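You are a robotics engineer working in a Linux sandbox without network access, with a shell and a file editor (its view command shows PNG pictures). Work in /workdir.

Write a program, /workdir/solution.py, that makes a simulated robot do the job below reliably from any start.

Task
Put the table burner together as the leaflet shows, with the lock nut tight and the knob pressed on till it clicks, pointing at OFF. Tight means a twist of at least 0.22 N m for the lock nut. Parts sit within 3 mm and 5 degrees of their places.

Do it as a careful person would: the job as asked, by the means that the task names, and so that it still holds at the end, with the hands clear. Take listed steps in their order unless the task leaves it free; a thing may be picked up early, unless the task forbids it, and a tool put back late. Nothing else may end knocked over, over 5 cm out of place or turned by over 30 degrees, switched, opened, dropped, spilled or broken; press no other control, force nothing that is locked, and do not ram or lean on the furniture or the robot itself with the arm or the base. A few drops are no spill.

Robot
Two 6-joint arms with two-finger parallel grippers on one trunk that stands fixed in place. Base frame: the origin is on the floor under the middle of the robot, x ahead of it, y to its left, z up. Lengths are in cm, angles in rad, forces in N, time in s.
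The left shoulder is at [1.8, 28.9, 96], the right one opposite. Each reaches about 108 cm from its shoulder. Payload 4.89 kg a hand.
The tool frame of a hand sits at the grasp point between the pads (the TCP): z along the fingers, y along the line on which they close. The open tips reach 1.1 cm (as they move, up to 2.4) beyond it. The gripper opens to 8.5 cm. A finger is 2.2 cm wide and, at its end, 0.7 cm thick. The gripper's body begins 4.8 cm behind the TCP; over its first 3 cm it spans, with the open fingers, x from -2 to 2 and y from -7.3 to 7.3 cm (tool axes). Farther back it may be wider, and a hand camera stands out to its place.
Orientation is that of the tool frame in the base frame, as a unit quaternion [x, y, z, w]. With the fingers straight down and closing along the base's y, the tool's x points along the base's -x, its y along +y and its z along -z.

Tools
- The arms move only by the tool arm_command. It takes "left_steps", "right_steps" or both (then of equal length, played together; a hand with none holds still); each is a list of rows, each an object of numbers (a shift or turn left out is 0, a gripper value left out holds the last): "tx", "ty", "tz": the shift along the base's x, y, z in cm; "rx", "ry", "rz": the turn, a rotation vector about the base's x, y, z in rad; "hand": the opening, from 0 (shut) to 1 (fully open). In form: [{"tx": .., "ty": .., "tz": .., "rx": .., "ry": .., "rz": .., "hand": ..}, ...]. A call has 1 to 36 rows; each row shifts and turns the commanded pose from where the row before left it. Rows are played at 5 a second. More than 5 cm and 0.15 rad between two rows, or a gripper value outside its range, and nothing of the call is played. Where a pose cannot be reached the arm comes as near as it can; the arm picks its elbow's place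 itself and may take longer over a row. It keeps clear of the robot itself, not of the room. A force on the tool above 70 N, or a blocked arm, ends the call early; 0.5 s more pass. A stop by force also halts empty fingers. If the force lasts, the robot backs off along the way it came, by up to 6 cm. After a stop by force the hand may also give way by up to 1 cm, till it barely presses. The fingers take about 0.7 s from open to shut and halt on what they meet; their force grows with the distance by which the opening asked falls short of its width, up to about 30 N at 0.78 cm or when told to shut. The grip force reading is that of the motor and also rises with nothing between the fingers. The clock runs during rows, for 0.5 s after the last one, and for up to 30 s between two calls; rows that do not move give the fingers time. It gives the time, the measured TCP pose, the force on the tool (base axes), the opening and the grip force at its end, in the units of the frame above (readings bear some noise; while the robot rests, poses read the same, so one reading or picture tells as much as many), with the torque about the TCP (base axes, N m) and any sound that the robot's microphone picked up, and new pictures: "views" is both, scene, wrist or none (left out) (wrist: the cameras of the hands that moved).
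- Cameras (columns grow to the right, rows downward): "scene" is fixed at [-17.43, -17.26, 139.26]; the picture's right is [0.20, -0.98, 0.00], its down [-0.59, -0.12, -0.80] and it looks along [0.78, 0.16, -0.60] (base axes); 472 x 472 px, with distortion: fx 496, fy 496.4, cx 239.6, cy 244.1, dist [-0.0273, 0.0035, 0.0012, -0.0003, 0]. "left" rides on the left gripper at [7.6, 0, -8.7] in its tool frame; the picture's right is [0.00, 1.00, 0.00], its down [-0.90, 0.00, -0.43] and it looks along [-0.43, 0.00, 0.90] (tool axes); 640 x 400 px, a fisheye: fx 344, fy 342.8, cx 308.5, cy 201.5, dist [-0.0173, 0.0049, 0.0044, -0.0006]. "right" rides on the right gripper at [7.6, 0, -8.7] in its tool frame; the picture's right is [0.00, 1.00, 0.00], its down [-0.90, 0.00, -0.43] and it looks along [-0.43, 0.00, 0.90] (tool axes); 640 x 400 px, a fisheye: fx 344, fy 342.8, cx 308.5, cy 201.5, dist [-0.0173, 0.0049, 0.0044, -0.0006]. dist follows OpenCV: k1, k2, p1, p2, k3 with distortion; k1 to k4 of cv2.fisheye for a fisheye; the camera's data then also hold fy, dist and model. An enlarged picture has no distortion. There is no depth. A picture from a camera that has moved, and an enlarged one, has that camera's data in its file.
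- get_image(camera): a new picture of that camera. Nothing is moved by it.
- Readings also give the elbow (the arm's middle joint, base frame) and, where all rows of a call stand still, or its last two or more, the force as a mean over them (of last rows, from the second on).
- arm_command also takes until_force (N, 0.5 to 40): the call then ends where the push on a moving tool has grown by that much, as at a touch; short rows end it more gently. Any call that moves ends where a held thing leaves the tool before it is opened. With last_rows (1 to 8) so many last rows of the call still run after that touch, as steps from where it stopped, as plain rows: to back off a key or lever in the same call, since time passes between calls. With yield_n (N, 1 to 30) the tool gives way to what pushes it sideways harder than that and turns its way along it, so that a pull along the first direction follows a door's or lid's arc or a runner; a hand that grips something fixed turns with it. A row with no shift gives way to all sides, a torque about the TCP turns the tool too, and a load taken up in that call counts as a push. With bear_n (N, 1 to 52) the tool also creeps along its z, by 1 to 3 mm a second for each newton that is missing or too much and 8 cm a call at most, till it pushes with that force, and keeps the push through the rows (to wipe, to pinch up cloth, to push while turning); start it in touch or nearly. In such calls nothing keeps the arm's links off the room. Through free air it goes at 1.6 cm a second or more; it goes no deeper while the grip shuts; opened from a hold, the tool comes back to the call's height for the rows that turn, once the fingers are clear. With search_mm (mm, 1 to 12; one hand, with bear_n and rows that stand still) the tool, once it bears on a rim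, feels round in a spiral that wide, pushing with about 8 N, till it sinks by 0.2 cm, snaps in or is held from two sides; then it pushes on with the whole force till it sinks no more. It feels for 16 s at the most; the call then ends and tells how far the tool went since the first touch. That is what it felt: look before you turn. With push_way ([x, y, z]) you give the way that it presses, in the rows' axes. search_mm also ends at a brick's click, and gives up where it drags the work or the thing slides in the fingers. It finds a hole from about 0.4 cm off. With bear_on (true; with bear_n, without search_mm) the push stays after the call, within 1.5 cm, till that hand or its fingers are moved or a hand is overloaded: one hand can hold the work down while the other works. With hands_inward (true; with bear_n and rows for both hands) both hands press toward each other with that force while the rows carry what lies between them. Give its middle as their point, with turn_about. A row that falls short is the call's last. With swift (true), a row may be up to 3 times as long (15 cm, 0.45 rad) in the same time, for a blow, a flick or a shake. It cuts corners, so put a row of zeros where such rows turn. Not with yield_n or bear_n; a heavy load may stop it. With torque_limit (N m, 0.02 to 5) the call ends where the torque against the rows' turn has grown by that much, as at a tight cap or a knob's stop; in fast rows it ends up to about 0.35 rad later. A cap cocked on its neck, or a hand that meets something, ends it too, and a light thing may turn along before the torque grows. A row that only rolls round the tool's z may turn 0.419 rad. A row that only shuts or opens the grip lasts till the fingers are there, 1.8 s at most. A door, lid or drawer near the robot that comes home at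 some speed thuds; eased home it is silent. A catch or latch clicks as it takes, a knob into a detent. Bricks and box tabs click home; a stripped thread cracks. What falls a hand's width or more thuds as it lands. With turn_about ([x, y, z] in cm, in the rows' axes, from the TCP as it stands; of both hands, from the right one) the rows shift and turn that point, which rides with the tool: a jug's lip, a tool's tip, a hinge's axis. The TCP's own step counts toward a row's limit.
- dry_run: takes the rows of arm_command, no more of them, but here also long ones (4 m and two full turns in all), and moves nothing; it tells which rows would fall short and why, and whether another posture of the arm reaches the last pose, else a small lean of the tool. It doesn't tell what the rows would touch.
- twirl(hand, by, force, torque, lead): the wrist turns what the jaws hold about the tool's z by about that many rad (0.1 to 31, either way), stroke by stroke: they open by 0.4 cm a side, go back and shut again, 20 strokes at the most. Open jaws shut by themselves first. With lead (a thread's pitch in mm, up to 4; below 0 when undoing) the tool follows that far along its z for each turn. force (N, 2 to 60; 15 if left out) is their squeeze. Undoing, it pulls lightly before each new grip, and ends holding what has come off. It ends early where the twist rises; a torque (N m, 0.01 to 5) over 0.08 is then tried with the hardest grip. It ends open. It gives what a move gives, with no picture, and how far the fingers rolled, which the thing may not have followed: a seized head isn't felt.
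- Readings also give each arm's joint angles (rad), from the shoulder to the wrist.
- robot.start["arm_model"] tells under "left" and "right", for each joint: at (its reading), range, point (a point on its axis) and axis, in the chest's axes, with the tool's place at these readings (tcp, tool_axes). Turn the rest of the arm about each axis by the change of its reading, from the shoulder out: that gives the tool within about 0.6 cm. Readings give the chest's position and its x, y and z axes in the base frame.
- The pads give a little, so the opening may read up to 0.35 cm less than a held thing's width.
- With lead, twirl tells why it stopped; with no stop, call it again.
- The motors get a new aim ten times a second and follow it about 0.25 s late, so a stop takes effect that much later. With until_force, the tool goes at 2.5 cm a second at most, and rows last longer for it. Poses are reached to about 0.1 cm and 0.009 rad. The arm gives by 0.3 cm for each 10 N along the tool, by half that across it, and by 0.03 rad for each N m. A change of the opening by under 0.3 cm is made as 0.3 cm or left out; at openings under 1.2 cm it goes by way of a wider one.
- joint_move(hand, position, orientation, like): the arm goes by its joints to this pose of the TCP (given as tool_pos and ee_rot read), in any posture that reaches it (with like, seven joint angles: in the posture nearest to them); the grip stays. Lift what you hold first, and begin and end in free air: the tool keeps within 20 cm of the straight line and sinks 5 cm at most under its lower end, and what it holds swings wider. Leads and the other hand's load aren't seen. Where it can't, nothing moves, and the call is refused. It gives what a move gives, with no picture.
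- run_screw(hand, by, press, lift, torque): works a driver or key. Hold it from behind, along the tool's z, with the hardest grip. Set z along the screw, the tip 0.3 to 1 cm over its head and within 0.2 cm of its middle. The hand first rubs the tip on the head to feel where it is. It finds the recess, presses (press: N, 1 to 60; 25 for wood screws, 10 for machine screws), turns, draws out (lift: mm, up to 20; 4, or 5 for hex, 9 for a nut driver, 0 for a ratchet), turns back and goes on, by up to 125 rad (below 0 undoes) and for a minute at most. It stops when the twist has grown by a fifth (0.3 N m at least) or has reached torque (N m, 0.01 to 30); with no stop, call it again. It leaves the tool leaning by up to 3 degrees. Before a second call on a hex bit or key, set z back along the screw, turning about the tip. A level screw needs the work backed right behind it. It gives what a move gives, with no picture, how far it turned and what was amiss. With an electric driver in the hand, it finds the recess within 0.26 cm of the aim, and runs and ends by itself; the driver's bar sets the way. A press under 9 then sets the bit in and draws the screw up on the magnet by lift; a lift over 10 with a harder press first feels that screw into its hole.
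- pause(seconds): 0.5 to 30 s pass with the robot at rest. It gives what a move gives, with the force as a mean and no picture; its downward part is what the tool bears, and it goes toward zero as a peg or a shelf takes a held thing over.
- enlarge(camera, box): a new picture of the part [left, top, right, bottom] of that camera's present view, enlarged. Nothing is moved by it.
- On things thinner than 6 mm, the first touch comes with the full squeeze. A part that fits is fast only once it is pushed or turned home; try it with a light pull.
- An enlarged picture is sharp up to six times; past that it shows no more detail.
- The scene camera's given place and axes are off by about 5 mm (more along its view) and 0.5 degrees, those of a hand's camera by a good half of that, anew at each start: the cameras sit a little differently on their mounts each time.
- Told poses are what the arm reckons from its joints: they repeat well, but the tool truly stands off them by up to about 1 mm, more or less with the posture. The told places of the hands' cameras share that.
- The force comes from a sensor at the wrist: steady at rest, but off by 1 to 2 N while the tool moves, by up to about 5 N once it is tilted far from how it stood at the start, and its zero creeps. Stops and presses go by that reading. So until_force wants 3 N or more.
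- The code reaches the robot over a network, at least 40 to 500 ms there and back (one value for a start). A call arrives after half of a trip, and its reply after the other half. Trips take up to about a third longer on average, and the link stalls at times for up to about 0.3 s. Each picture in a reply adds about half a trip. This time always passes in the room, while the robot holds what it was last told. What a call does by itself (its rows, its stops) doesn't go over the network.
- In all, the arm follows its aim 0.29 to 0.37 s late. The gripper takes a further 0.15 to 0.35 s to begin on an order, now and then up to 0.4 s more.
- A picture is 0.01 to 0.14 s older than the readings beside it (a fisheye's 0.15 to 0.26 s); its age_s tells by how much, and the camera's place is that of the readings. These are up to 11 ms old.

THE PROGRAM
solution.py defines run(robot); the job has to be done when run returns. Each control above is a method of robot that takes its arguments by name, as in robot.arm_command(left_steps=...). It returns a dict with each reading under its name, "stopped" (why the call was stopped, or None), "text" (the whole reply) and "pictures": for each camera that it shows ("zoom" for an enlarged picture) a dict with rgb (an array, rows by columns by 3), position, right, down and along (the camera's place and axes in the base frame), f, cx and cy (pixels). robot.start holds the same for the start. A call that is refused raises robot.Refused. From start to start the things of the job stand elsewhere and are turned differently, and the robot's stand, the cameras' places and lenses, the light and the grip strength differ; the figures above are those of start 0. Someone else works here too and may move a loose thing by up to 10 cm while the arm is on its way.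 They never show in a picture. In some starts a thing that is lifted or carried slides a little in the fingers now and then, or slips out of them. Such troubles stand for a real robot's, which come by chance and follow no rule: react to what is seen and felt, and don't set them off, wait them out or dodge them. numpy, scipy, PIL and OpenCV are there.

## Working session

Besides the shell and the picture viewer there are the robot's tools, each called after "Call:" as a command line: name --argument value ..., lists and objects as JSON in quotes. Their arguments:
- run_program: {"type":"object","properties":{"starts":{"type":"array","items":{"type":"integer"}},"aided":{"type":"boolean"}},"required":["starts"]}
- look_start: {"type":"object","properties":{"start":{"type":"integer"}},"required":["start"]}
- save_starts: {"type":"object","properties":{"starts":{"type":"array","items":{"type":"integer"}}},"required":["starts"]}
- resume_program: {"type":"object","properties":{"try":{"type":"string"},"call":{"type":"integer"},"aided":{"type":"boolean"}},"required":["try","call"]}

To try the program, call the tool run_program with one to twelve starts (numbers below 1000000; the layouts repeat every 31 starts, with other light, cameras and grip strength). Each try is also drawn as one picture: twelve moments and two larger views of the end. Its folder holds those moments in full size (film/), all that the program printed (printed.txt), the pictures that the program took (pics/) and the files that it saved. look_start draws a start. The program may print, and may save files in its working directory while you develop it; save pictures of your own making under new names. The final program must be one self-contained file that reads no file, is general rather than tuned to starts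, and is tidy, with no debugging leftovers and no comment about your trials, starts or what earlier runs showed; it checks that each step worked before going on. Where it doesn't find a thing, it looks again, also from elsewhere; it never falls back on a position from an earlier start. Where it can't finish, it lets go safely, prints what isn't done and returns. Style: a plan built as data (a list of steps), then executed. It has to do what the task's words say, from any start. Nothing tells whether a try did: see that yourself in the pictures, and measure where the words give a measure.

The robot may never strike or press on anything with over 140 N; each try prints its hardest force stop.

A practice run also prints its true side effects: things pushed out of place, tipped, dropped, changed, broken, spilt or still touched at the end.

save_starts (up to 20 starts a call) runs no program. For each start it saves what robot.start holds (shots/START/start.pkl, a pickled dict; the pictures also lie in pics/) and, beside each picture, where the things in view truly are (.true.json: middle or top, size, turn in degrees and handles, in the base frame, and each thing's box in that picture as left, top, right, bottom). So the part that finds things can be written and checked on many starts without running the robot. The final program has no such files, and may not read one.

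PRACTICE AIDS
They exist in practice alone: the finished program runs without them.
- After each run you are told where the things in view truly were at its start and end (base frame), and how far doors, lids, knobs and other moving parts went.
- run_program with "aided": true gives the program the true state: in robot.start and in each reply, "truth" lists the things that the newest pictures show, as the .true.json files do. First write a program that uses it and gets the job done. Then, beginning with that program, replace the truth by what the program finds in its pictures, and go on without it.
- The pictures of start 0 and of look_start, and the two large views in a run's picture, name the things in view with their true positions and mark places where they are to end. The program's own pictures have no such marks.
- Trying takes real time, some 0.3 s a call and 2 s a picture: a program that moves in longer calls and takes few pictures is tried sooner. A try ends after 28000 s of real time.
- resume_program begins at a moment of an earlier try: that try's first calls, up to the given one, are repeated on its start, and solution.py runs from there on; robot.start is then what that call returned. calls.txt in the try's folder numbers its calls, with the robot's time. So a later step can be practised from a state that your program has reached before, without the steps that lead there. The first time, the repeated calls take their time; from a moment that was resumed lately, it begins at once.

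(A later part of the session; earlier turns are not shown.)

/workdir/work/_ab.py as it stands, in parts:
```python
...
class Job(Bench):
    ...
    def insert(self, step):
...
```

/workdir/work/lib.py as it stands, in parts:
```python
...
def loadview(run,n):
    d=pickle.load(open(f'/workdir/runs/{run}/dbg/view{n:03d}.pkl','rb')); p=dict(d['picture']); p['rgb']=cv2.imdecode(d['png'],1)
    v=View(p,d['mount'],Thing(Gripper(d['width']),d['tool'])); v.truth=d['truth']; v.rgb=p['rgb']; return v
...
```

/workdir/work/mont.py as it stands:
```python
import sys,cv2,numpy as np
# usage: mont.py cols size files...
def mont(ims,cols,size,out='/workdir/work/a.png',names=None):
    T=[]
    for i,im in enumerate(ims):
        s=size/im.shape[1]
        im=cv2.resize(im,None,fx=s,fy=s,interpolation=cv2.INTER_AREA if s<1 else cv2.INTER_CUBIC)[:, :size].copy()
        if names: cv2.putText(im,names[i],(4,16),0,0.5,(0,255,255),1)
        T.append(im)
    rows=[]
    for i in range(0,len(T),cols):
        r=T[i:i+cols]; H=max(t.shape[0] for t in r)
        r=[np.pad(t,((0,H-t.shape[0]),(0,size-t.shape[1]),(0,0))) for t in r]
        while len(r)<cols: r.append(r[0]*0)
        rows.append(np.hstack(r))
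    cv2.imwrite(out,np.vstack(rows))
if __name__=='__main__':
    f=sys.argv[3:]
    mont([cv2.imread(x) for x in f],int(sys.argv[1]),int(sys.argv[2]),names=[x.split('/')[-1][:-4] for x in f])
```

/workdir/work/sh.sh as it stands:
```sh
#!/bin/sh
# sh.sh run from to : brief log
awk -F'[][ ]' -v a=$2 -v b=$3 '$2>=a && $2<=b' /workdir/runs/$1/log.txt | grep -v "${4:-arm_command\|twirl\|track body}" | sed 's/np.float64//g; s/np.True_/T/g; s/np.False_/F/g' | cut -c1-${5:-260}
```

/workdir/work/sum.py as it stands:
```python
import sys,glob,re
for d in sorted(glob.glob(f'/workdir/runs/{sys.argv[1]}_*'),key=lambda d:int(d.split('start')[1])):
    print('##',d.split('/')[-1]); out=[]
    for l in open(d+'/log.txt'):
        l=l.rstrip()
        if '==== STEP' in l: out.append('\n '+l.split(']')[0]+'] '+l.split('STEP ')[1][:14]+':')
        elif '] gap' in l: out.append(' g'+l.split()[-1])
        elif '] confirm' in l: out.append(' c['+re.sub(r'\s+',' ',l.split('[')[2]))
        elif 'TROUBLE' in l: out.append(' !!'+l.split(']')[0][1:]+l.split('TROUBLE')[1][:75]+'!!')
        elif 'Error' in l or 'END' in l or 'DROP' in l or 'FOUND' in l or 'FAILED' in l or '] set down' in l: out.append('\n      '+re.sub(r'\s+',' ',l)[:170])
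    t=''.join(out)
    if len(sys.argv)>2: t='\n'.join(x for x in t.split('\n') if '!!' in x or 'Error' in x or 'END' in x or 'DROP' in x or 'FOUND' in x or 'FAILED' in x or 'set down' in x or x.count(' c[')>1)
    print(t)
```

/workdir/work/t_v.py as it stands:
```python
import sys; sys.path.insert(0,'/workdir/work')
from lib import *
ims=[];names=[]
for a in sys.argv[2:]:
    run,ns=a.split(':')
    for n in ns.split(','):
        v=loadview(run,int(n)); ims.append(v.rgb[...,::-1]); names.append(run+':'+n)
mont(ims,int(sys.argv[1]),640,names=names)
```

```bash
cd /workdir; python3 work/sum.py 020 x | cut -c1-260
```

```text
## 020_start1
      [90 184s] DROP at share 0.23 [48.82 -8.43 86.74] w 0.00 !!90 184s dropped for a test!!
      [95 189s] FOUND [ 43.13 -13.18 74.49] lean 0 0.85 ('TRUE', [43.1, -13.2, 74.6], 0)
      [102 204s] set down [31.67 2.31 74.57] 0.00 0.11 0.00
      [106 216s] FOUND [31.67 2.31 74.57] lean 0 0.00 ('TRUE', [31.7, 2.3, 74.6], 0) g0.88 c[ 0.1 0.03 -0.14 0.6 -0.63 -0. ] 0.87
      [143 454s] DROP at share 0.42 [61.89 -8.45 86.97] w 0.00 !!143 454s dropped for a test!!
      [159 479s] FOUND [ 67.51 -13. 80.93] lean 0 0.94 ('TRUE', [67.5, -13.0, 81.0], 0) g-0.03 c[ 0.09 -0.02 -0. 0.1 0.05 -0. ] 0.93
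      [189 545s] DROP at share 0.14 [ 72.67 -14.31 82.66] w 0.00 !!189 545s dropped for a test!!
      [194 551s] FOUND [ 79.18 -17.9 74.78] lean 0 0.81 ('TRUE', [79.2, -17.9, 74.7], 0) g0.03 c[ 0.13 0.04 0.01 0.05 -0.56 -0. ] 0.82
      [224 611s] DROP at share 0.22 [69. -3.1 88.46] w 0.00 !!224 611s dropped for a test!!
      [229 616s] FOUND [75.26 4.69 75.02] lean 0 0.85 ('TRUE', [75.2, 4.7, 75.0], 0) g0.01 c[ 0.01 -0.07 0.01 0.08 -0.07 -0. ] 0.93
      [259 677s] DROP at share 0.54 [60.98 -0.72 90.89] w 0.00 !!259 677s dropped for a test!!
      [271 699s] FOUND [72.81 -6.2 77.06] lean 31 0.84 ('TRUE', [72.8, -6.2, 77.0], 31) g0.44 c[ 0.03 -0.05 -0.03 -0.01 -0.27 -0. ] 0.85
      [301 768s] DROP at share 0.77 [ 56.85 -16.94 85.62] w 0.00 !!301 768s dropped for a test!! c[ 0.04 -0.02 -0.1 0.31 1.53 61.89] 0.07 c[ -0.01 0.18 0.02 0.02 2.08 157.3 ] 0.13
      [319 800s] FOUND [ 50.18 -18.66 81.14] lean 0 0.89 ('TRUE', [50.2, -18.7, 81.1], 0) g0.97 g0.14 c[ 0.07 0.04 0.02 0.03 -0.02 1.04] 0.91
      [358 886s] DROP at share 0.81 [51.25 2.4 93.94] w 0.00 !!358 886s dropped for a test!!
      [374 919s] FOUND [61.46 0.49 81.8 ] lean 87 0.78 ('TRUE', [60.1, 0.0, 81.7], 86) !!374 919s it lies where the hand can't take it!!
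      [390 976s] FOUND [61.45 0.51 81.81] lean 86 0.77 ('TRUE', [60.1, 0.0, 81.7], 86) !!390 976s it lies where the hand can't take it!!
      [418 1137s] FOUND [61.39 0.51 81.87] lean 90 0.72 ('TRUE', [60.1, 0.0, 81.7], 86) !!418 1137s it lies where the hand can't take it!!
      [434 1190s] FOUND [61.44 0.49 81.84] lean 87 0.77 ('TRUE', [60.1, 0.0, 81.7], 86) !!434 1190s it lies where the hand can't take it!!
      [450 1252s] FOUND [61.46 0.5 81.81] lean 87 0.72 ('TRUE', [60.1, 0.0, 81.7], 86) !!450 1252s it lies where the hand can't take it!!
      [466 1313s] FOUND [61.41 0.45 81.85] lean 88 0.77 ('TRUE', [60.1, 0.0, 81.7], 86) !!466 1313s it lies where the hand can't take it!!
      [482 1366s] FOUND [61.45 0.5 81.85] lean 87 0.76 ('TRUE', [60.1, 0.0, 81.7], 86) !!482 1366s it lies where the hand can't take it!!
      [498 1429s] FOUND [61.46 0.5 81.8 ] lean 87 0.78 ('TRUE', [60.1, 0.0, 81.7], 86) !!498 1429s it lies where the hand can't take it!!
      [514 1492s] FOUND [61.48 0.51 81.75] lean 86 0.76 ('TRUE', [60.1, 0.0, 81.7], 86) !!514 1492s it lies where the hand can't take it!!
      [515 1524s] FAILED the pan support could not be put on [('pan support-11', [90.6, -11.1, 78.1], 3), ('pan support-7', [91.1, -6.8, 81.1], 3), ('pan support0', [60.1, 0.0,
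 [516 1526s] 9 pan support: !!528 1551s it does not sit well in the fingers!!
      [544 1586s] FAILED the pan support is not to be seen [('pan support-11', [90.7, -11.1, 78.0], 5), ('pan support-7', [91.1, -6.8, 81.1], 3), ('pan support0', [60.1, 0.0, 8
      [558 1620s] FAILED the pan support is not to be seen [('pan support-11', [90.7, -11.1, 78.0], 5), ('pan support-7', [91.1, -6.8, 81.1], 3), ('pan support0', [60.1, 0.0, 8
      [572 1648s] FAILED the pan support is not to be seen [('pan support-11', [90.7, -11.1, 78.0], 5), ('pan support-7', [91.1, -6.8, 81.1], 3), ('pan support0', [60.1, 0.0, 8
      [574 1653s] END
## 020_start5
      [47 96s] DROP at share 0.64 [ 53.27 -11.13 90.1 ] w 0.00 !!47 96s dropped for a test!!
      [56 113s] FOUND [41.59 0. 78.65] lean 30 0.91 ('TRUE', [41.6, 0.0, 78.6], 30) g-0.01 c[ 0.08 0.05 -0.05 0.05 -0.01 -0. ] 0.96
      [107 217s] DROP at share 0.36 [51.22 -7.89 86.73] w 0.00 !!107 217s dropped for a test!!
      [112 222s] FOUND [ 44.78 -10.71 74.57] lean 0 0.85 ('TRUE', [44.8, -10.7, 74.6], 0)
      [119 236s] set down [30.43 6.48 74.62] 0.00 17.70 0.00
      [123 248s] FOUND [30.43 6.48 74.62] lean 0 0.00 ('TRUE', [30.4, 6.6, 74.6], 0) g0.87 c[ 0.06 -0.02 -0.11 -0.22 -0.05 -0. ] 0.84
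      [181 530s] DROP at share 0.78 [57.71 -5.01 89.17] w 0.00 !!181 530s dropped for a test!! c[-0.02 0.03 -0.79 0.1 0.42 -0. ] 0.45 c[-0.01 0.01 -0.76 -0.38 0.45 -0. ] 0.45
      [196 557s] FOUND [64.19 -7.31 82.13] lean 139 0.93 ('TRUE', [64.5, -7.4, 81.8], 41) !!202 576s a move was stopped in row 6 (right hand): the held thing left the tool; th!!
      [214 595s] FOUND [64.2 -7.3 82.11] lean 139 0.93 ('TRUE', [64.5, -7.4, 81.7], 41)
      [221 616s] set down [30.43 6.48 76.12] 90.00 35.95 -0.17
      [225 628s] FOUND [30.43 6.48 76.12] lean 90 0.00 ('TRUE', [31.0, 6.3, 76.1], 90)
      [232 640s] set down [ 28.38 -15.85 76.12] 90.00 0.13 -0.23
      [236 651s] FOUND [ 28.38 -15.85 76.12] lean 90 0.00 ('TRUE', [28.9, -15.8, 76.1], 90)
      [243 661s] set down [ 28.38 -15.85 76.12] 90.00 0.03 -0.21
      [247 671s] FOUND [ 28.38 -15.85 76.12] lean 90 0.00 ('TRUE', [28.9, -15.8, 76.1], 90)
      [254 682s] set down [ 28.38 -15.85 76.12] 90.00 0.29 -0.25
      [258 691s] FOUND [ 28.38 -15.85 76.12] lean 90 0.00 ('TRUE', [28.8, -15.8, 76.1], 90)
      [265 701s] set down [ 28.38 -15.85 76.12] 90.00 0.30 -0.16
      [269 710s] FOUND [ 28.38 -15.85 76.12] lean 90 0.00 ('TRUE', [28.9, -14.7, 76.1], 90)
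      [278 724s] set down [ 28.38 -15.85 76.12] 90.00 0.08 0.23
      [282 733s] FOUND [ 28.38 -15.85 76.12] lean 90 0.00 ('TRUE', [28.9, -15.7, 76.1], 90)
      [289 744s] set down [ 28.38 -15.85 76.12] 90.00 0.01 -0.35
      [293 754s] FOUND [ 28.38 -15.85 76.12] lean 90 0.00 ('TRUE', [28.9, -15.8, 76.1], 90)
      [300 764s] set down [ 28.38 -15.85 76.12] 90.00 0.13 -0.03
      [304 774s] FAILED the small enamel disc could not be put on [('small enamel disc', [28.9, -15.8, 76.1], 90)]
      [305 779s] END
## 020_start9
      [48 120s] DROP at share 0.94 [ 56.19 -13.29 89.2 ] w 0.00 !!48 120s dropped for a test!! c[-0.09 0.31 -0.39 3.63 6.22 -0. ] 0.31 c[ 0.01 -0.1 0.26 2.37 0.16 -0. ] 0.17
      [61 151s] FOUND [51.75 -4.35 83.43] lean 14 0.96 ('TRUE', [51.6, -4.4, 83.4], 13) g0.00 c[ 0.06 -0.08 -0.03 0.08 0.01 -0. ] 0.96
 [80 203s] 1 burner base: !!84 213s it is not where it was!!
      [98 248s] DROP at share 0.85 [56.12 -0.02 88.87] w 0.00 !!98 248s dropped for a test!! c[-0.01 0.01 0.79 1.09 -2.43 -0. ] 0.22 c[ 0.13 0.24 0.44 -0.24 0.04 0. ] 0.18
      [115 300s] FOUND [50.06 -6.02 82.54] lean 8 0.87 ('TRUE', [50.0, -6.0, 82.4], 7) g-0.02 c[ 0.05 0.06 -0.03 -0.02 0.03 -0. ] 0.92
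      [145 379s] DROP at share 0.41 [52.41 -7.58 87.92] w 0.00 !!145 379s dropped for a test!!
      [157 404s] FOUND [ 43.21 -12.68 75.75] lean 89 0.80 ('TRUE', [43.1, -12.7, 75.6], 90)
      [164 426s] set down [30.55 0.91 75.65] 90.00 19.28 -1.05
      [168 441s] FOUND [30.55 0.91 75.65] lean 90 0.00 ('TRUE', [30.4, 0.3, 75.6], 90)
      [175 454s] set down [30.55 0.91 75.65] 90.00 0.00 0.17
      [179 466s] FOUND [30.55 0.91 75.65] lean 90 0.00 ('TRUE', [30.5, 0.8, 75.6], 90)
      [186 480s] set down [30.55 0.91 75.65] 90.00 0.08 0.07
      [190 492s] FOUND [30.55 0.91 75.65] lean 90 0.00 ('TRUE', [30.5, 1.1, 75.6], 90)
      [197 504s] set down [30.55 0.91 75.65] 90.00 0.10 -0.03
      [201 516s] FOUND [30.55 0.91 75.65] lean 90 0.00 ('TRUE', [30.5, 0.8, 75.6], 90) !!207 528s a move was stopped in row 7 (right hand): the held thing left the tool; th!!
      [218 552s] FOUND [30.81 1.65 75.69] lean 90 0.87 ('TRUE', [30.7, 1.6, 75.6], 90) !!224 574s the fingers did not close on it as they should!!
      [236 599s] FOUND [31.87 2.27 75.65] lean 90 0.83 ('TRUE', [31.8, 2.3, 75.5], 90)
      [243 620s] set down [30.55 0.91 74.66] 0.00 54.00 -60.00
      [247 634s] FOUND [30.55 0.91 74.66] lean 0 0.00 ('TRUE', [30.5, 0.8, 74.6], 0) g0.89 c[ 0.07 -0.01 -0.16 0.28 -0.46 -0. ] 0.88
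      [305 933s] DROP at share 0.33 [ 69.75 -14.42 85.28] w 0.00 !!305 933s dropped for a test!!
      [320 962s] FOUND [ 77.29 -17.22 75.52] lean 155 0.90 ('TRUE', [77.2, -17.2, 75.5], 155)
      [327 988s] set down [30.55 0.91 76.16] 90.00 53.88 -59.26
      [331 1004s] FOUND [30.55 0.91 76.16] lean 90 0.00 ('TRUE', [30.7, 1.1, 76.1], 90)
      [338 1020s] set down [30.55 0.91 74.81] 0.00 54.13 -60.00
      [342 1034s] FOUND [30.55 0.91 74.81] lean 0 0.00 ('TRUE', [30.5, 0.9, 74.7], 0) g0.02 c[ 0.04 0.05 -0.02 0.15 -0.51 -0. ] 0.80
      [393 1152s] DROP at share 0.96 [56.21 -0.8 90.23] w 0.00 !!393 1152s dropped for a test!! c[-0.18 0.02 -0.49 0.15 0.36 -0. ] 0.51 c[-0.05 -0.37 0.24 -0.23 -2.46 -0. ] 0.43
      [402 1168s] FOUND [73.71 -4.69 74.91] lean 0 0.85 ('TRUE', [73.5, -4.7, 74.7], 0) g0.31 c[ 0.04 -0.04 -0.04 0.02 -0.27 -0. ] 0.86
      [432 1242s] DROP at share 0.77 [ 57.19 -17.9 85.83] w 0.00 !!432 1242s dropped for a test!! c[-0.16 0.02 0.12 -1.57 -1.66 64.98] 0.09 c[-0.43 0.14 0.18 1.53 -1.14 -0. ] 0.00
      [445 1272s] FOUND [ 51.64 -19.42 81.23] lean 0 0.92 ('TRUE', [51.5, -19.4, 81.1], 0) g0.11 c[ 0.02 0.02 0.01 0.02 0.04 -1.35] 0.91
      [525 1466s] DROP at share 0.72 [67.47 1.78 90.37] w 0.00 !!525 1466s dropped for a test!!
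      [549 1580s] FOUND [71.65 -6.46 76.31] lean 54 0.73 ('TRUE', [71.5, -5.9, 75.0], 53) g1.69 g-0.13 c[ 0. -0.02 -0.09 0.29 2.81 0.06] 0.82
 [569 1657s] 11 pan support: !!577 1680s a move was stopped in row 7 (right hand): the held thing left the tool; th!!
      [597 1727s] DROP at share 0.31 [78.96 -8.8 87.42] w 0.00 !!597 1727s dropped for a test!!
      [613 1765s] FOUND [86.95 -4.84 77.43] lean 38 0.72 ('TRUE', [86.7, -5.0, 76.0], 37) g1.73 g-0.10 c[-0.03 -0.01 -0.09 -0.02 2.55 0.02] 0.81
      [634 1842s] END
## 020_start20
      [43 90s] DROP at share 0.71 [ 56.66 -10.57 90.01] w 0.00 !!43 90s dropped for a test!! c[ 0.12 0.03 -0.14 0.06 -2.09 -0. ] 0.21 c[-0.01 0.09 -0.16 0.83 1.18 -0. ] 0.18
      [56 115s] FOUND [42.83 -0.43 79.04] lean 34 0.92 ('TRUE', [42.8, -0.4, 79.1], 34) g-0.05 c[ 0.01 0.04 -0.04 0.09 0.06 -0. ] 0.97
      [86 182s] DROP at share 0.63 [52.79 0.48 88.86] w 0.00 !!86 182s dropped for a test!!
      [101 215s] FOUND [44.15 -5.34 79.15] lean 65 0.79 ('TRUE', [44.2, -5.3, 79.2], 65)
      [108 237s] set down [33.87 2.78 74.99] 0.00 52.91 -100.00
      [112 252s] FOUND [33.87 2.78 74.99] lean 0 0.00 ('TRUE', [34.0, 2.7, 75.0], 0) g-0.06 c[ 0.03 0. -0.05 0.04 0.02 -0. ] 0.90
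      [170 527s] DROP at share 0.57 [59.3 -6.4 87.62] w 0.00 !!170 527s dropped for a test!!
      [180 544s] FOUND [ 62.83 -12.45 80.99] lean 0 0.95 ('TRUE', [62.8, -12.4, 81.0], 0) g-0.02 c[-0.01 0.02 -0.04 0.05 0.1 -0. ] 0.94
      [210 608s] DROP at share 0.83 [57. -2.49 89.23] w 0.00 !!210 608s dropped for a test!! c[-0.03 0. -0.88 0.09 0.26 -0. ] 0.47 c[-0.04 -0.02 -0.86 -0.15 0.25 -0. ] 0.45
      [225 635s] FOUND [62.46 -7. 82.56] lean 155 0.94 ('TRUE', [62.3, -6.9, 82.2], 26)
      [232 656s] set down [33.87 2.78 76.09] 90.00 54.41 -79.69
      [236 668s] FOUND [33.87 2.78 76.09] lean 90 0.00 ('TRUE', [33.4, 3.3, 76.1], 90)
      [243 681s] set down [33.87 2.78 74.74] 0.00 53.98 -60.00
      [247 694s] FOUND [33.87 2.78 74.74] lean 0 0.00 ('TRUE', [34.0, 2.8, 74.7], 180) !!249 699s it is not where it was!!
      [311 807s] FAILED the small enamel disc is not to be seen [('small enamel disc', [34.0, 2.8, 74.7], 180)]
      [312 812s] END
```

```bash
cd /workdir && python3 work/t_v.py 3 020_start5:194,196 020_start20:223,225,249 020_start9:318,320 020_start1:372,374; ls runs/020*/dbg/lost*; work/sh.sh 020_start1 516 545 "twirl\|track body" 250
```

```text
runs/020_start1/dbg/lost153.pkl
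runs/020_start1/dbg/lost265.pkl
runs/020_start1/dbg/lost313.pkl
runs/020_start1/dbg/lost368.pkl
runs/020_start1/dbg/lost384.pkl
runs/020_start1/dbg/lost400.pkl
runs/020_start1/dbg/lost428.pkl
runs/020_start1/dbg/lost444.pkl
runs/020_start1/dbg/lost460.pkl
runs/020_start1/dbg/lost476.pkl
runs/020_start1/dbg/lost492.pkl
runs/020_start1/dbg/lost508.pkl
runs/020_start1/dbg/lost538.pkl
runs/020_start1/dbg/lost556.pkl
runs/020_start1/dbg/lost570.pkl
runs/020_start20/dbg/lost050.pkl
runs/020_start20/dbg/lost091.pkl
runs/020_start20/dbg/lost174.pkl
runs/020_start20/dbg/lost219.pkl
runs/020_start20/dbg/lost254.pkl
runs/020_start5/dbg/lost050.pkl
runs/020_start5/dbg/lost190.pkl
runs/020_start5/dbg/lost208.pkl
runs/020_start9/dbg/lost055.pkl
runs/020_start9/dbg/lost105.pkl
runs/020_start9/dbg/lost151.pkl
runs/020_start9/dbg/lost212.pkl
runs/020_start9/dbg/lost230.pkl
runs/020_start9/dbg/lost314.pkl
runs/020_start9/dbg/lost439.pkl
runs/020_start9/dbg/lost535.pkl
runs/020_start9/dbg/lost607.pkl
[516 1526s]     arm_command 5   [57.63, -4.48, 107.74] F [0.2, 0.3, -1.2] M [-0.05, 0.01, -0.01] w 8.48 0.30 
[516 1526s] ==== STEP 9 pan support
[517 1529s]     arm_command 12  [8.53] [66.03, -10.87, 112.72] F [-0.2, 0.2, -0.9] M [-0.03, 0.02, 0.01] w 8.48 0.00 
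[518 1529s] grip 1.82 (True, 0.0, 1.4, (10.515146026140844))
[519 1534s]     arm_command 14  [2.61] [87.85, -10.85, 86.17] F [0.5, 0.1, -1.3] M [-0.03, 0.04, -0.01] w 2.56 0.10 
[520 1534s] track pan support at [ 88.17 -10.82  74.4 ] lean 2.8 head -5.7 change [ 0.08  0.05  0.04  0.18 -0.65 -0.15] match 0.96 colour 1.00 0.6s ('TRUE', [90.6, -11.1, 78.1], [74.3, 82.0], 174.0, 3)
[521 1537s]     arm_command 3   [88.25, -10.83, 83.68] F [0.1, 0.1, -1.1] M [-0.01, -0.03, -0.01] w 2.56 0.00 
[522 1539s]     arm_command 5 {'until_force': 5.0}  [88.64, -10.94, 81.75] F [-0.2, -0.2, -0.8] M [0.03, -0.05, 0.01] w 2.56 0.10 
[523 1540s]     arm_command 2  [0.0] [88.63, -10.94, 81.76] F [-0.2, 0.0, -0.7] M [-0.02, -0.01, 0.0] w 1.20 27.50 
[524 1543s]     arm_command 7   [88.63, -10.96, 84.77] F [0.2, 0.1, -2.8] M [-0.01, -0.01, -0.01] w 1.20 28.00 
[525 1543s] track pan support at [ 88.19 -10.87  77.4 ] lean 2.9 head -6.6 change [ 0.02 -0.03 -0.01  0.04  0.02 -0.91] match 0.49 colour 0.85 0.6s ('TRUE', [90.7, -11.2, 79.8], [75.8, 83.8], 174.0, 5)
[525 1543s] track pan support at [ 88.02 -10.86  76.41] lean 5.0 head -6.0 change [-0.1  -0.03 -1.01 -0.35  2.14 -0.22] match 0.72 colour 1.00 0.4s ('TRUE', [90.7, -11.2, 79.8], [75.8, 83.8], 174.0, 5)
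[525 1543s] track pan support at [ 88.12 -10.86  76.19] lean 5.8 head -6.0 change [ 0.01 -0.02 -1.22 -0.06  2.94 -0.3 ] match 0.91 colour 1.00 0.5s ('TRUE', [90.7, -11.2, 79.8], [75.8, 83.8], 174.0, 5)
[525 1543s] slide 1.29 0.83
[526 1547s]     arm_command 12 {'until_force': 4.0}  [88.67, -10.9, 83.1] F [0.2, 0.3, -2.9] M [0.0, -0.01, 0.02] w 1.20 27.60 stopped in row 8 (right hand): the force on the tool changed by as much as was asked; the commanded pose now lies on the ro
[527 1549s]     arm_command 2  [2.61] [88.65, -10.91, 83.19] F [0.0, -0.3, -1.4] M [0.04, -0.05, 0.0] w 2.56 0.00 
[528 1551s]     arm_command 7   [87.88, -10.85, 87.05] F [0.1, -0.3, -1.4] M [0.03, -0.03, -0.01] w 2.56 0.00 
[528 1551s] TROUBLE it does not sit well in the fingers
[529 1553s]     arm_command 4   [87.27, -10.75, 90.01] F [0.6, -0.2, -1.4] M [0.03, 0.03, -0.01] w 2.56 0.10 
[530 1557s]     arm_command 12  [8.53] [51.98, -6.04, 103.97] F [0.3, -0.5, -0.7] M [0.08, 0.04, -0.01] w 8.52 0.20 
[532 1561s]     arm_command 9  [8.53] [29.99, -7.05, 103.07] F [0.3, 0.2, -0.8] M [-0.03, 0.04, 0.0] w 8.52 0.10 
[533 1561s] search block [([20.3, -27.2, 75.2], 0, 0.3), ([20.4, -25.8, 75.2], 0, 0.28), ([20.5, -22.1, 75.2], 0, 0.27)] 0.9s
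[534 1566s]     arm_command 14  [8.53] [71.95, -5.94, 100.95] F [-0.3, -0.4, -0.8] M [0.05, -0.04, -0.01] w 8.52 0.20 
[535 1566s] search block [([88.8, -14.8, 75.2], 0, 0.81), ([89.3, -10.4, 75.2], 0, 0.71), ([89.2, -11.0, 75.2], 0, 0.67)] 1.1s
[536 1566s] track block at [ 87.84 -14.57  73.95] lean 0.0 head -5.9 change [ 0.12  0.14 -0.02  0.    0.   -0.05] match 0.83 colour 0.92 0.5s ('TRUE', [89.1, -13.2, 75.2], [74.0, 76.4], -6.0, 0)
[537 1571s]     arm_command 10  [8.53] [80.55, -14.71, 92.37] F [0.4, -0.2, -0.9] M [0.02, 0.03, 0.0] w 8.52 0.10 
[538 1571s] track pan support at [88.65 -8.3  74.51] lean 3.6 head -8.0 change [ 0.26 -0.28  0.08  1.77  0.14 -2.1 ] match 0.47 colour 0.00 0.4s ('TRUE', [90.7, -11.1, 78.0], [74.0, 82.0], 174.0, 5)
[538 1571s] track pan support at [ 88.71 -12.48  74.7 ] lean 2.3 head -5.8 change [ 0.74 -0.03  0.29  0.25 -0.68  0.04] match 0.61 colour 0.08 0.3s ('TRUE', [90.7, -11.1, 78.0], [74.0, 82.0], 174.0, 5)
[538 1571s] track pan support at [ 87.82 -16.54  74.54] lean 2.9 head -5.7 change [ 0.28  0.24  0.11 -0.23 -0.14  0.13] match 0.68 colour 0.00 0.3s ('TRUE', [90.2, -15.5, 78.1], [74.3, 82.0], 174.0, 3)
[538 1571s] track pan support at [ 86.99 -20.85  74.39] lean 3.3 head -6.5 change [-0.11  0.27 -0.06 -0.27  0.25 -0.67] match 0.40 colour 0.00 0.3s ('TRUE', [89.8, -19.9, 78.1], [74.3, 82.0], 174.0, 3)
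[539 1576s]     arm_command 12  [8.53] [66.04, -10.83, 112.73] F [0.5, -0.6, -0.7] M [0.08, 0.1, -0.02] w 8.52 0.00 
[540 1576s] change at [93.68 15.45 73.97]
[541 1581s]     arm_command 14  [8.53] [78.36, 7.86, 90.49] F [0.1, -0.5, -1.0] M [0.06, 0.01, 0.0] w 8.52 0.10 
[543 1586s]     arm_command 15  [8.53] [81.13, 5.39, 90.59] F [0.2, 0.4, -0.7] M [-0.07, 0.03, 0.0] w 8.52 0.10 
[544 1586s] search pan support [] 5.6s
[544 1586s] fallen []
[544 1586s] FAILED the pan support is not to be seen [('pan support-11', [90.7, -11.1, 78.0], 5), ('pan support-7', [91.1, -6.8, 81.1], 3), ('pan support0', [60.1, 0.0, 81.7], 86)]
[545 1594s]     arm_command 5   [80.4, 4.91, 93.59] F [0.3, 0.5, -1.1] M [-0.07, 0.04, -0.02] w 8.52 0.10 
[545 1594s] ==== STEP 10 pan support
```

View /workdir/work/a.png

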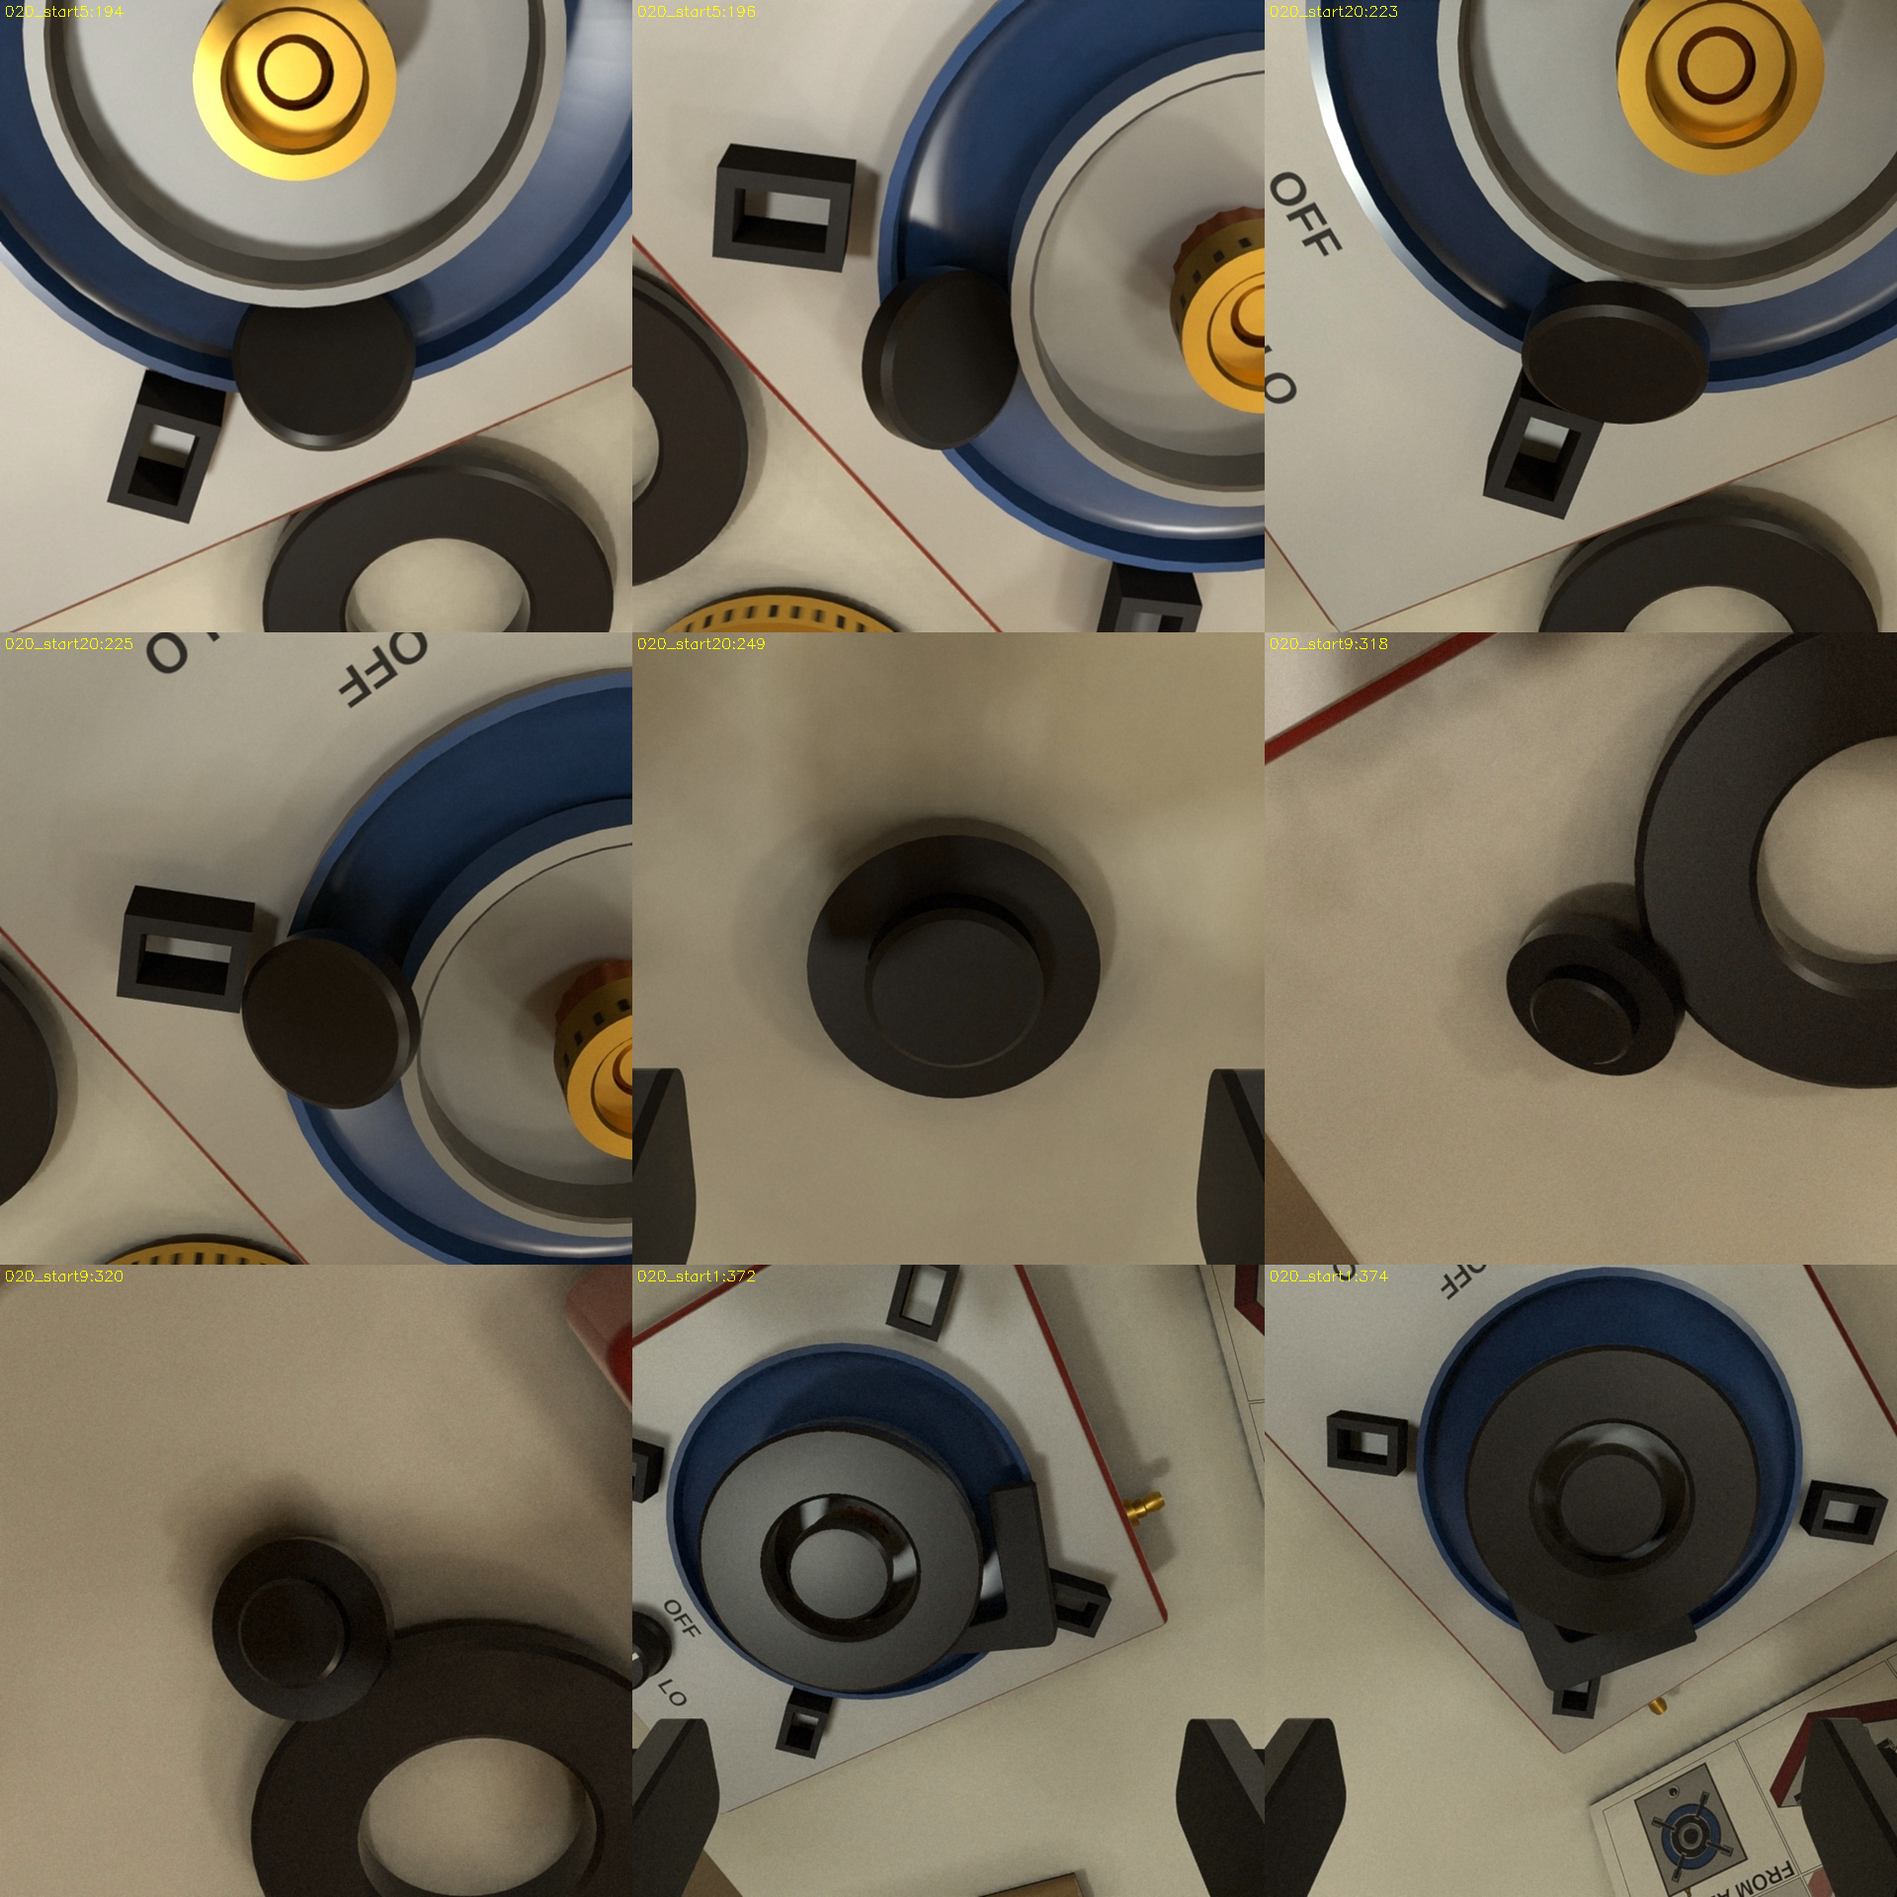

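```bash
cd /workdir && python3 - <<'E'
import sys; sys.path.insert(0,'work')
from lib import *
r='020_start1'
import glob
ims=[loadview(r,535).rgb[...,::-1]]+[cv2.imread(f) for f in sorted(glob.glob(f'runs/{r}/dbg/53[68]_*.jpg'))]+[cv2.imread(f) for f in sorted(glob.glob(f'runs/{r}/dbg/*block.jpg'))[:1]]
mont(ims,2,800)
E
grep "block" runs/020_start1/log.txt | cut -c1-220
```

```text
[16 36s] search block [([20.5, -20.4, 75.2], 0, 0.31), ([20.4, -24.1, 75.2], 0, 0.28), ([20.4, -17.6, 75.2], 0, 0.27)] 0.9s
[30 63s] search block [([89.0, -13.3, 75.1], 0, 0.92), ([89.1, -12.4, 75.1], 0, 0.83), ([89.3, -10.4, 75.1], 0, 0.69)] 1.3s
[31 63s] track block at [ 88.02 -13.1   73.95] lean 0.0 head -5.8 change [ 0.1   0.07  0.01  0.    0.   -0.04] match 0.95 colour 1.00 0.6s ('TRUE', [89.1, -13.2, 75.2], [74.0, 76.4], -6.0, 0)
[363 895s] search block [([20.3, -27.0, 75.2], 0, 0.3), ([20.3, -29.0, 75.2], 0, 0.3), ([20.3, -24.0, 75.2], 0, 0.28)] 1.0s
[365 900s] search block [([89.0, -13.3, 75.1], 0, 0.93), ([89.0, -13.3, 75.1], 0, 0.92), ([89.2, -10.9, 75.1], 0, 0.68)] 1.2s
[366 900s] track block at [ 88.03 -13.06  73.96] lean 0.0 head -5.8 change [ 0.1   0.12  0.01  0.    0.   -0.01] match 0.95 colour 1.00 0.6s ('TRUE', [89.1, -13.2, 75.2], [74.0, 76.4], -6.0, 0)
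[379 953s] search block [([20.3, -24.7, 75.2], 0, 0.26), ([20.3, -18.1, 75.2], 0, 0.24), ([20.4, -27.1, 75.2], 0, 0.24)] 1.0s
[381 958s] search block [([89.0, -13.2, 75.1], 0, 0.93), ([89.0, -12.5, 75.2], 0, 0.78), ([89.3, -10.4, 75.2], 0, 0.71)] 1.2s
[382 958s] track block at [ 88.   -13.06  73.96] lean 0.0 head -5.8 change [ 0.11  0.08  0.01  0.    0.   -0.03] match 0.96 colour 1.00 0.6s ('TRUE', [89.1, -13.2, 75.2], [74.0, 76.4], -6.0, 0)
[395 1014s] search block [([20.5, -30.8, 75.2], 0, 0.34), ([20.5, -16.8, 75.2], 0, 0.29), ([20.4, -26.7, 75.2], 0, 0.23)] 1.0s
[397 1020s] search block [([88.8, -14.8, 75.2], 0, 0.79), ([89.3, -10.5, 75.1], 0, 0.71), ([89.4, -9.0, 75.1], 0, 0.64)] 1.2s
[398 1020s] track block at [ 87.83 -14.59  73.94] lean 0.0 head -5.8 change [ 0.11  0.11 -0.01  0.    0.   -0.12] match 0.81 colour 0.92 0.7s ('TRUE', [89.1, -13.2, 75.2], [74.0, 76.4], -6.0, 0)
[423 1166s] search block [([20.5, -30.9, 75.2], 0, 0.32), ([20.6, -18.1, 75.2], 0, 0.25), ([20.5, -25.0, 75.2], 0, 0.23)] 0.9s
[425 1172s] search block [([89.0, -13.3, 75.1], 0, 0.93), ([88.8, -14.8, 75.2], 0, 0.79), ([89.3, -10.4, 75.1], 0, 0.71)] 0.9s
[426 1172s] track block at [ 87.99 -13.08  73.93] lean 0.0 head -5.8 change [ 0.11  0.08 -0.02  0.    0.   -0.05] match 0.95 colour 1.00 0.6s ('TRUE', [89.1, -13.2, 75.2], [74.0, 76.4], -6.0, 0)
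[439 1229s] search block [([20.4, -26.3, 75.2], 0, 0.26), ([20.4, -25.0, 75.2], 0, 0.26), ([20.4, -22.1, 75.2], 0, 0.25)] 0.8s
[441 1234s] search block [([89.0, -13.3, 75.1], 0, 0.92), ([89.0, -12.5, 75.1], 0, 0.77), ([89.2, -10.4, 75.2], 0, 0.69)] 1.2s
[442 1234s] track block at [ 87.99 -13.09  73.94] lean 0.0 head -5.8 change [ 0.11  0.08 -0.01  0.    0.   -0.03] match 0.95 colour 1.00 0.5s ('TRUE', [89.1, -13.2, 75.2], [74.0, 76.4], -6.0, 0)
[455 1289s] search block [([20.4, -20.2, 75.2], 0, 0.28), ([20.4, -22.6, 75.2], 0, 0.25), ([20.4, -17.4, 75.2], 0, 0.23)] 0.9s
[457 1294s] search block [([88.8, -14.8, 75.1], 0, 0.8), ([89.3, -10.4, 75.1], 0, 0.7), ([89.4, -9.0, 75.1], 0, 0.64)] 1.1s
[458 1294s] track block at [ 87.85 -14.57  73.95] lean 0.0 head -5.8 change [ 0.11  0.14 -0.    0.    0.   -0.07] match 0.83 colour 0.92 0.6s ('TRUE', [89.1, -13.2, 75.2], [74.0, 76.4], -6.0, 0)
[471 1343s] search block [([20.4, -30.8, 75.2], 0, 0.35), ([20.4, -27.3, 75.2], 0, 0.25), ([20.5, -25.6, 75.2], 0, 0.24)] 0.9s
[473 1348s] search block [([89.0, -13.3, 75.1], 0, 0.93), ([88.8, -14.8, 75.2], 0, 0.8), ([89.2, -10.5, 75.2], 0, 0.71)] 1.1s
[474 1348s] track block at [ 87.99 -13.09  73.95] lean 0.0 head -5.8 change [ 0.11  0.08  0.    0.    0.   -0.01] match 0.96 colour 1.00 0.6s ('TRUE', [89.1, -13.2, 75.2], [74.0, 76.4], -6.0, 0)
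[487 1405s] search block [([20.4, -30.9, 75.2], 0, 0.36), ([20.4, -27.4, 75.2], 0, 0.28), ([20.4, -27.9, 75.2], 0, 0.28)] 1.0s
[489 1410s] search block [([88.8, -14.8, 75.1], 0, 0.79), ([89.3, -10.4, 75.1], 0, 0.7), ([89.3, -10.4, 75.2], 0, 0.7)] 1.3s
[490 1410s] track block at [ 87.84 -14.57  73.94] lean 0.0 head -5.8 change [ 0.11  0.09 -0.01  0.    0.   -0.04] match 0.82 colour 0.92 0.6s ('TRUE', [89.1, -13.2, 75.2], [74.0, 76.4], -6.0, 0)
[503 1468s] search block [([20.5, -16.9, 75.1], 0, 0.26), ([20.5, -25.8, 75.2], 0, 0.24), ([20.5, -28.8, 75.2], 0, 0.24)] 0.9s
[505 1473s] search block [([89.0, -13.3, 75.1], 0, 0.93), ([88.8, -14.8, 75.1], 0, 0.81), ([89.3, -10.4, 75.1], 0, 0.71)] 1.2s
[506 1473s] track block at [ 87.99 -13.09  73.93] lean 0.0 head -5.8 change [ 0.11  0.08 -0.01  0.    0.   -0.  ] match 0.95 colour 1.00 0.5s ('TRUE', [89.1, -13.2, 75.2], [74.0, 76.4], -6.0, 0)
[533 1561s] search block [([20.3, -27.2, 75.2], 0, 0.3), ([20.4, -25.8, 75.2], 0, 0.28), ([20.5, -22.1, 75.2], 0, 0.27)] 0.9s
[535 1566s] search block [([88.8, -14.8, 75.2], 0, 0.81), ([89.3, -10.4, 75.2], 0, 0.71), ([89.2, -11.0, 75.2], 0, 0.67)] 1.1s
[536 1566s] track block at [ 87.84 -14.57  73.95] lean 0.0 head -5.9 change [ 0.12  0.14 -0.02  0.    0.   -0.05] match 0.83 colour 0.92 0.5s ('TRUE', [89.1, -13.2, 75.2], [74.0, 76.4], -6.0, 0)
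[551 1604s] search block [([20.6, -30.9, 75.2], 0, 0.36), ([20.5, -27.5, 75.2], 0, 0.25), ([20.5, -26.4, 75.2], 0, 0.24)] 0.8s
[553 1609s] search block [([88.8, -14.8, 75.2], 0, 0.81), ([89.3, -10.4, 75.2], 0, 0.71), ([89.2, -10.4, 75.2], 0, 0.71)] 1.1s
[554 1609s] track block at [ 87.84 -14.56  73.94] lean 0.0 head -5.9 change [ 0.12  0.14 -0.02  0.    0.   -0.02] match 0.81 colour 0.92 0.5s ('TRUE', [89.1, -13.2, 75.2], [74.0, 76.4], -6.0, 0)
[565 1632s] search block [([20.4, -16.8, 75.2], 0, 0.28), ([20.4, -20.5, 75.2], 0, 0.26), ([20.4, -22.5, 75.2], 0, 0.24)] 0.8s
[567 1637s] search block [([88.8, -14.8, 75.2], 0, 0.8), ([89.2, -10.4, 75.1], 0, 0.72), ([89.2, -10.4, 75.2], 0, 0.71)] 1.1s
[568 1637s] track block at [ 87.82 -14.59  73.95] lean 0.0 head -5.9 change [ 0.11  0.12 -0.01  0.    0.   -0.06] match 0.81 colour 0.92 0.5s ('TRUE', [89.1, -13.2, 75.2], [74.0, 76.4], -6.0, 0)
```

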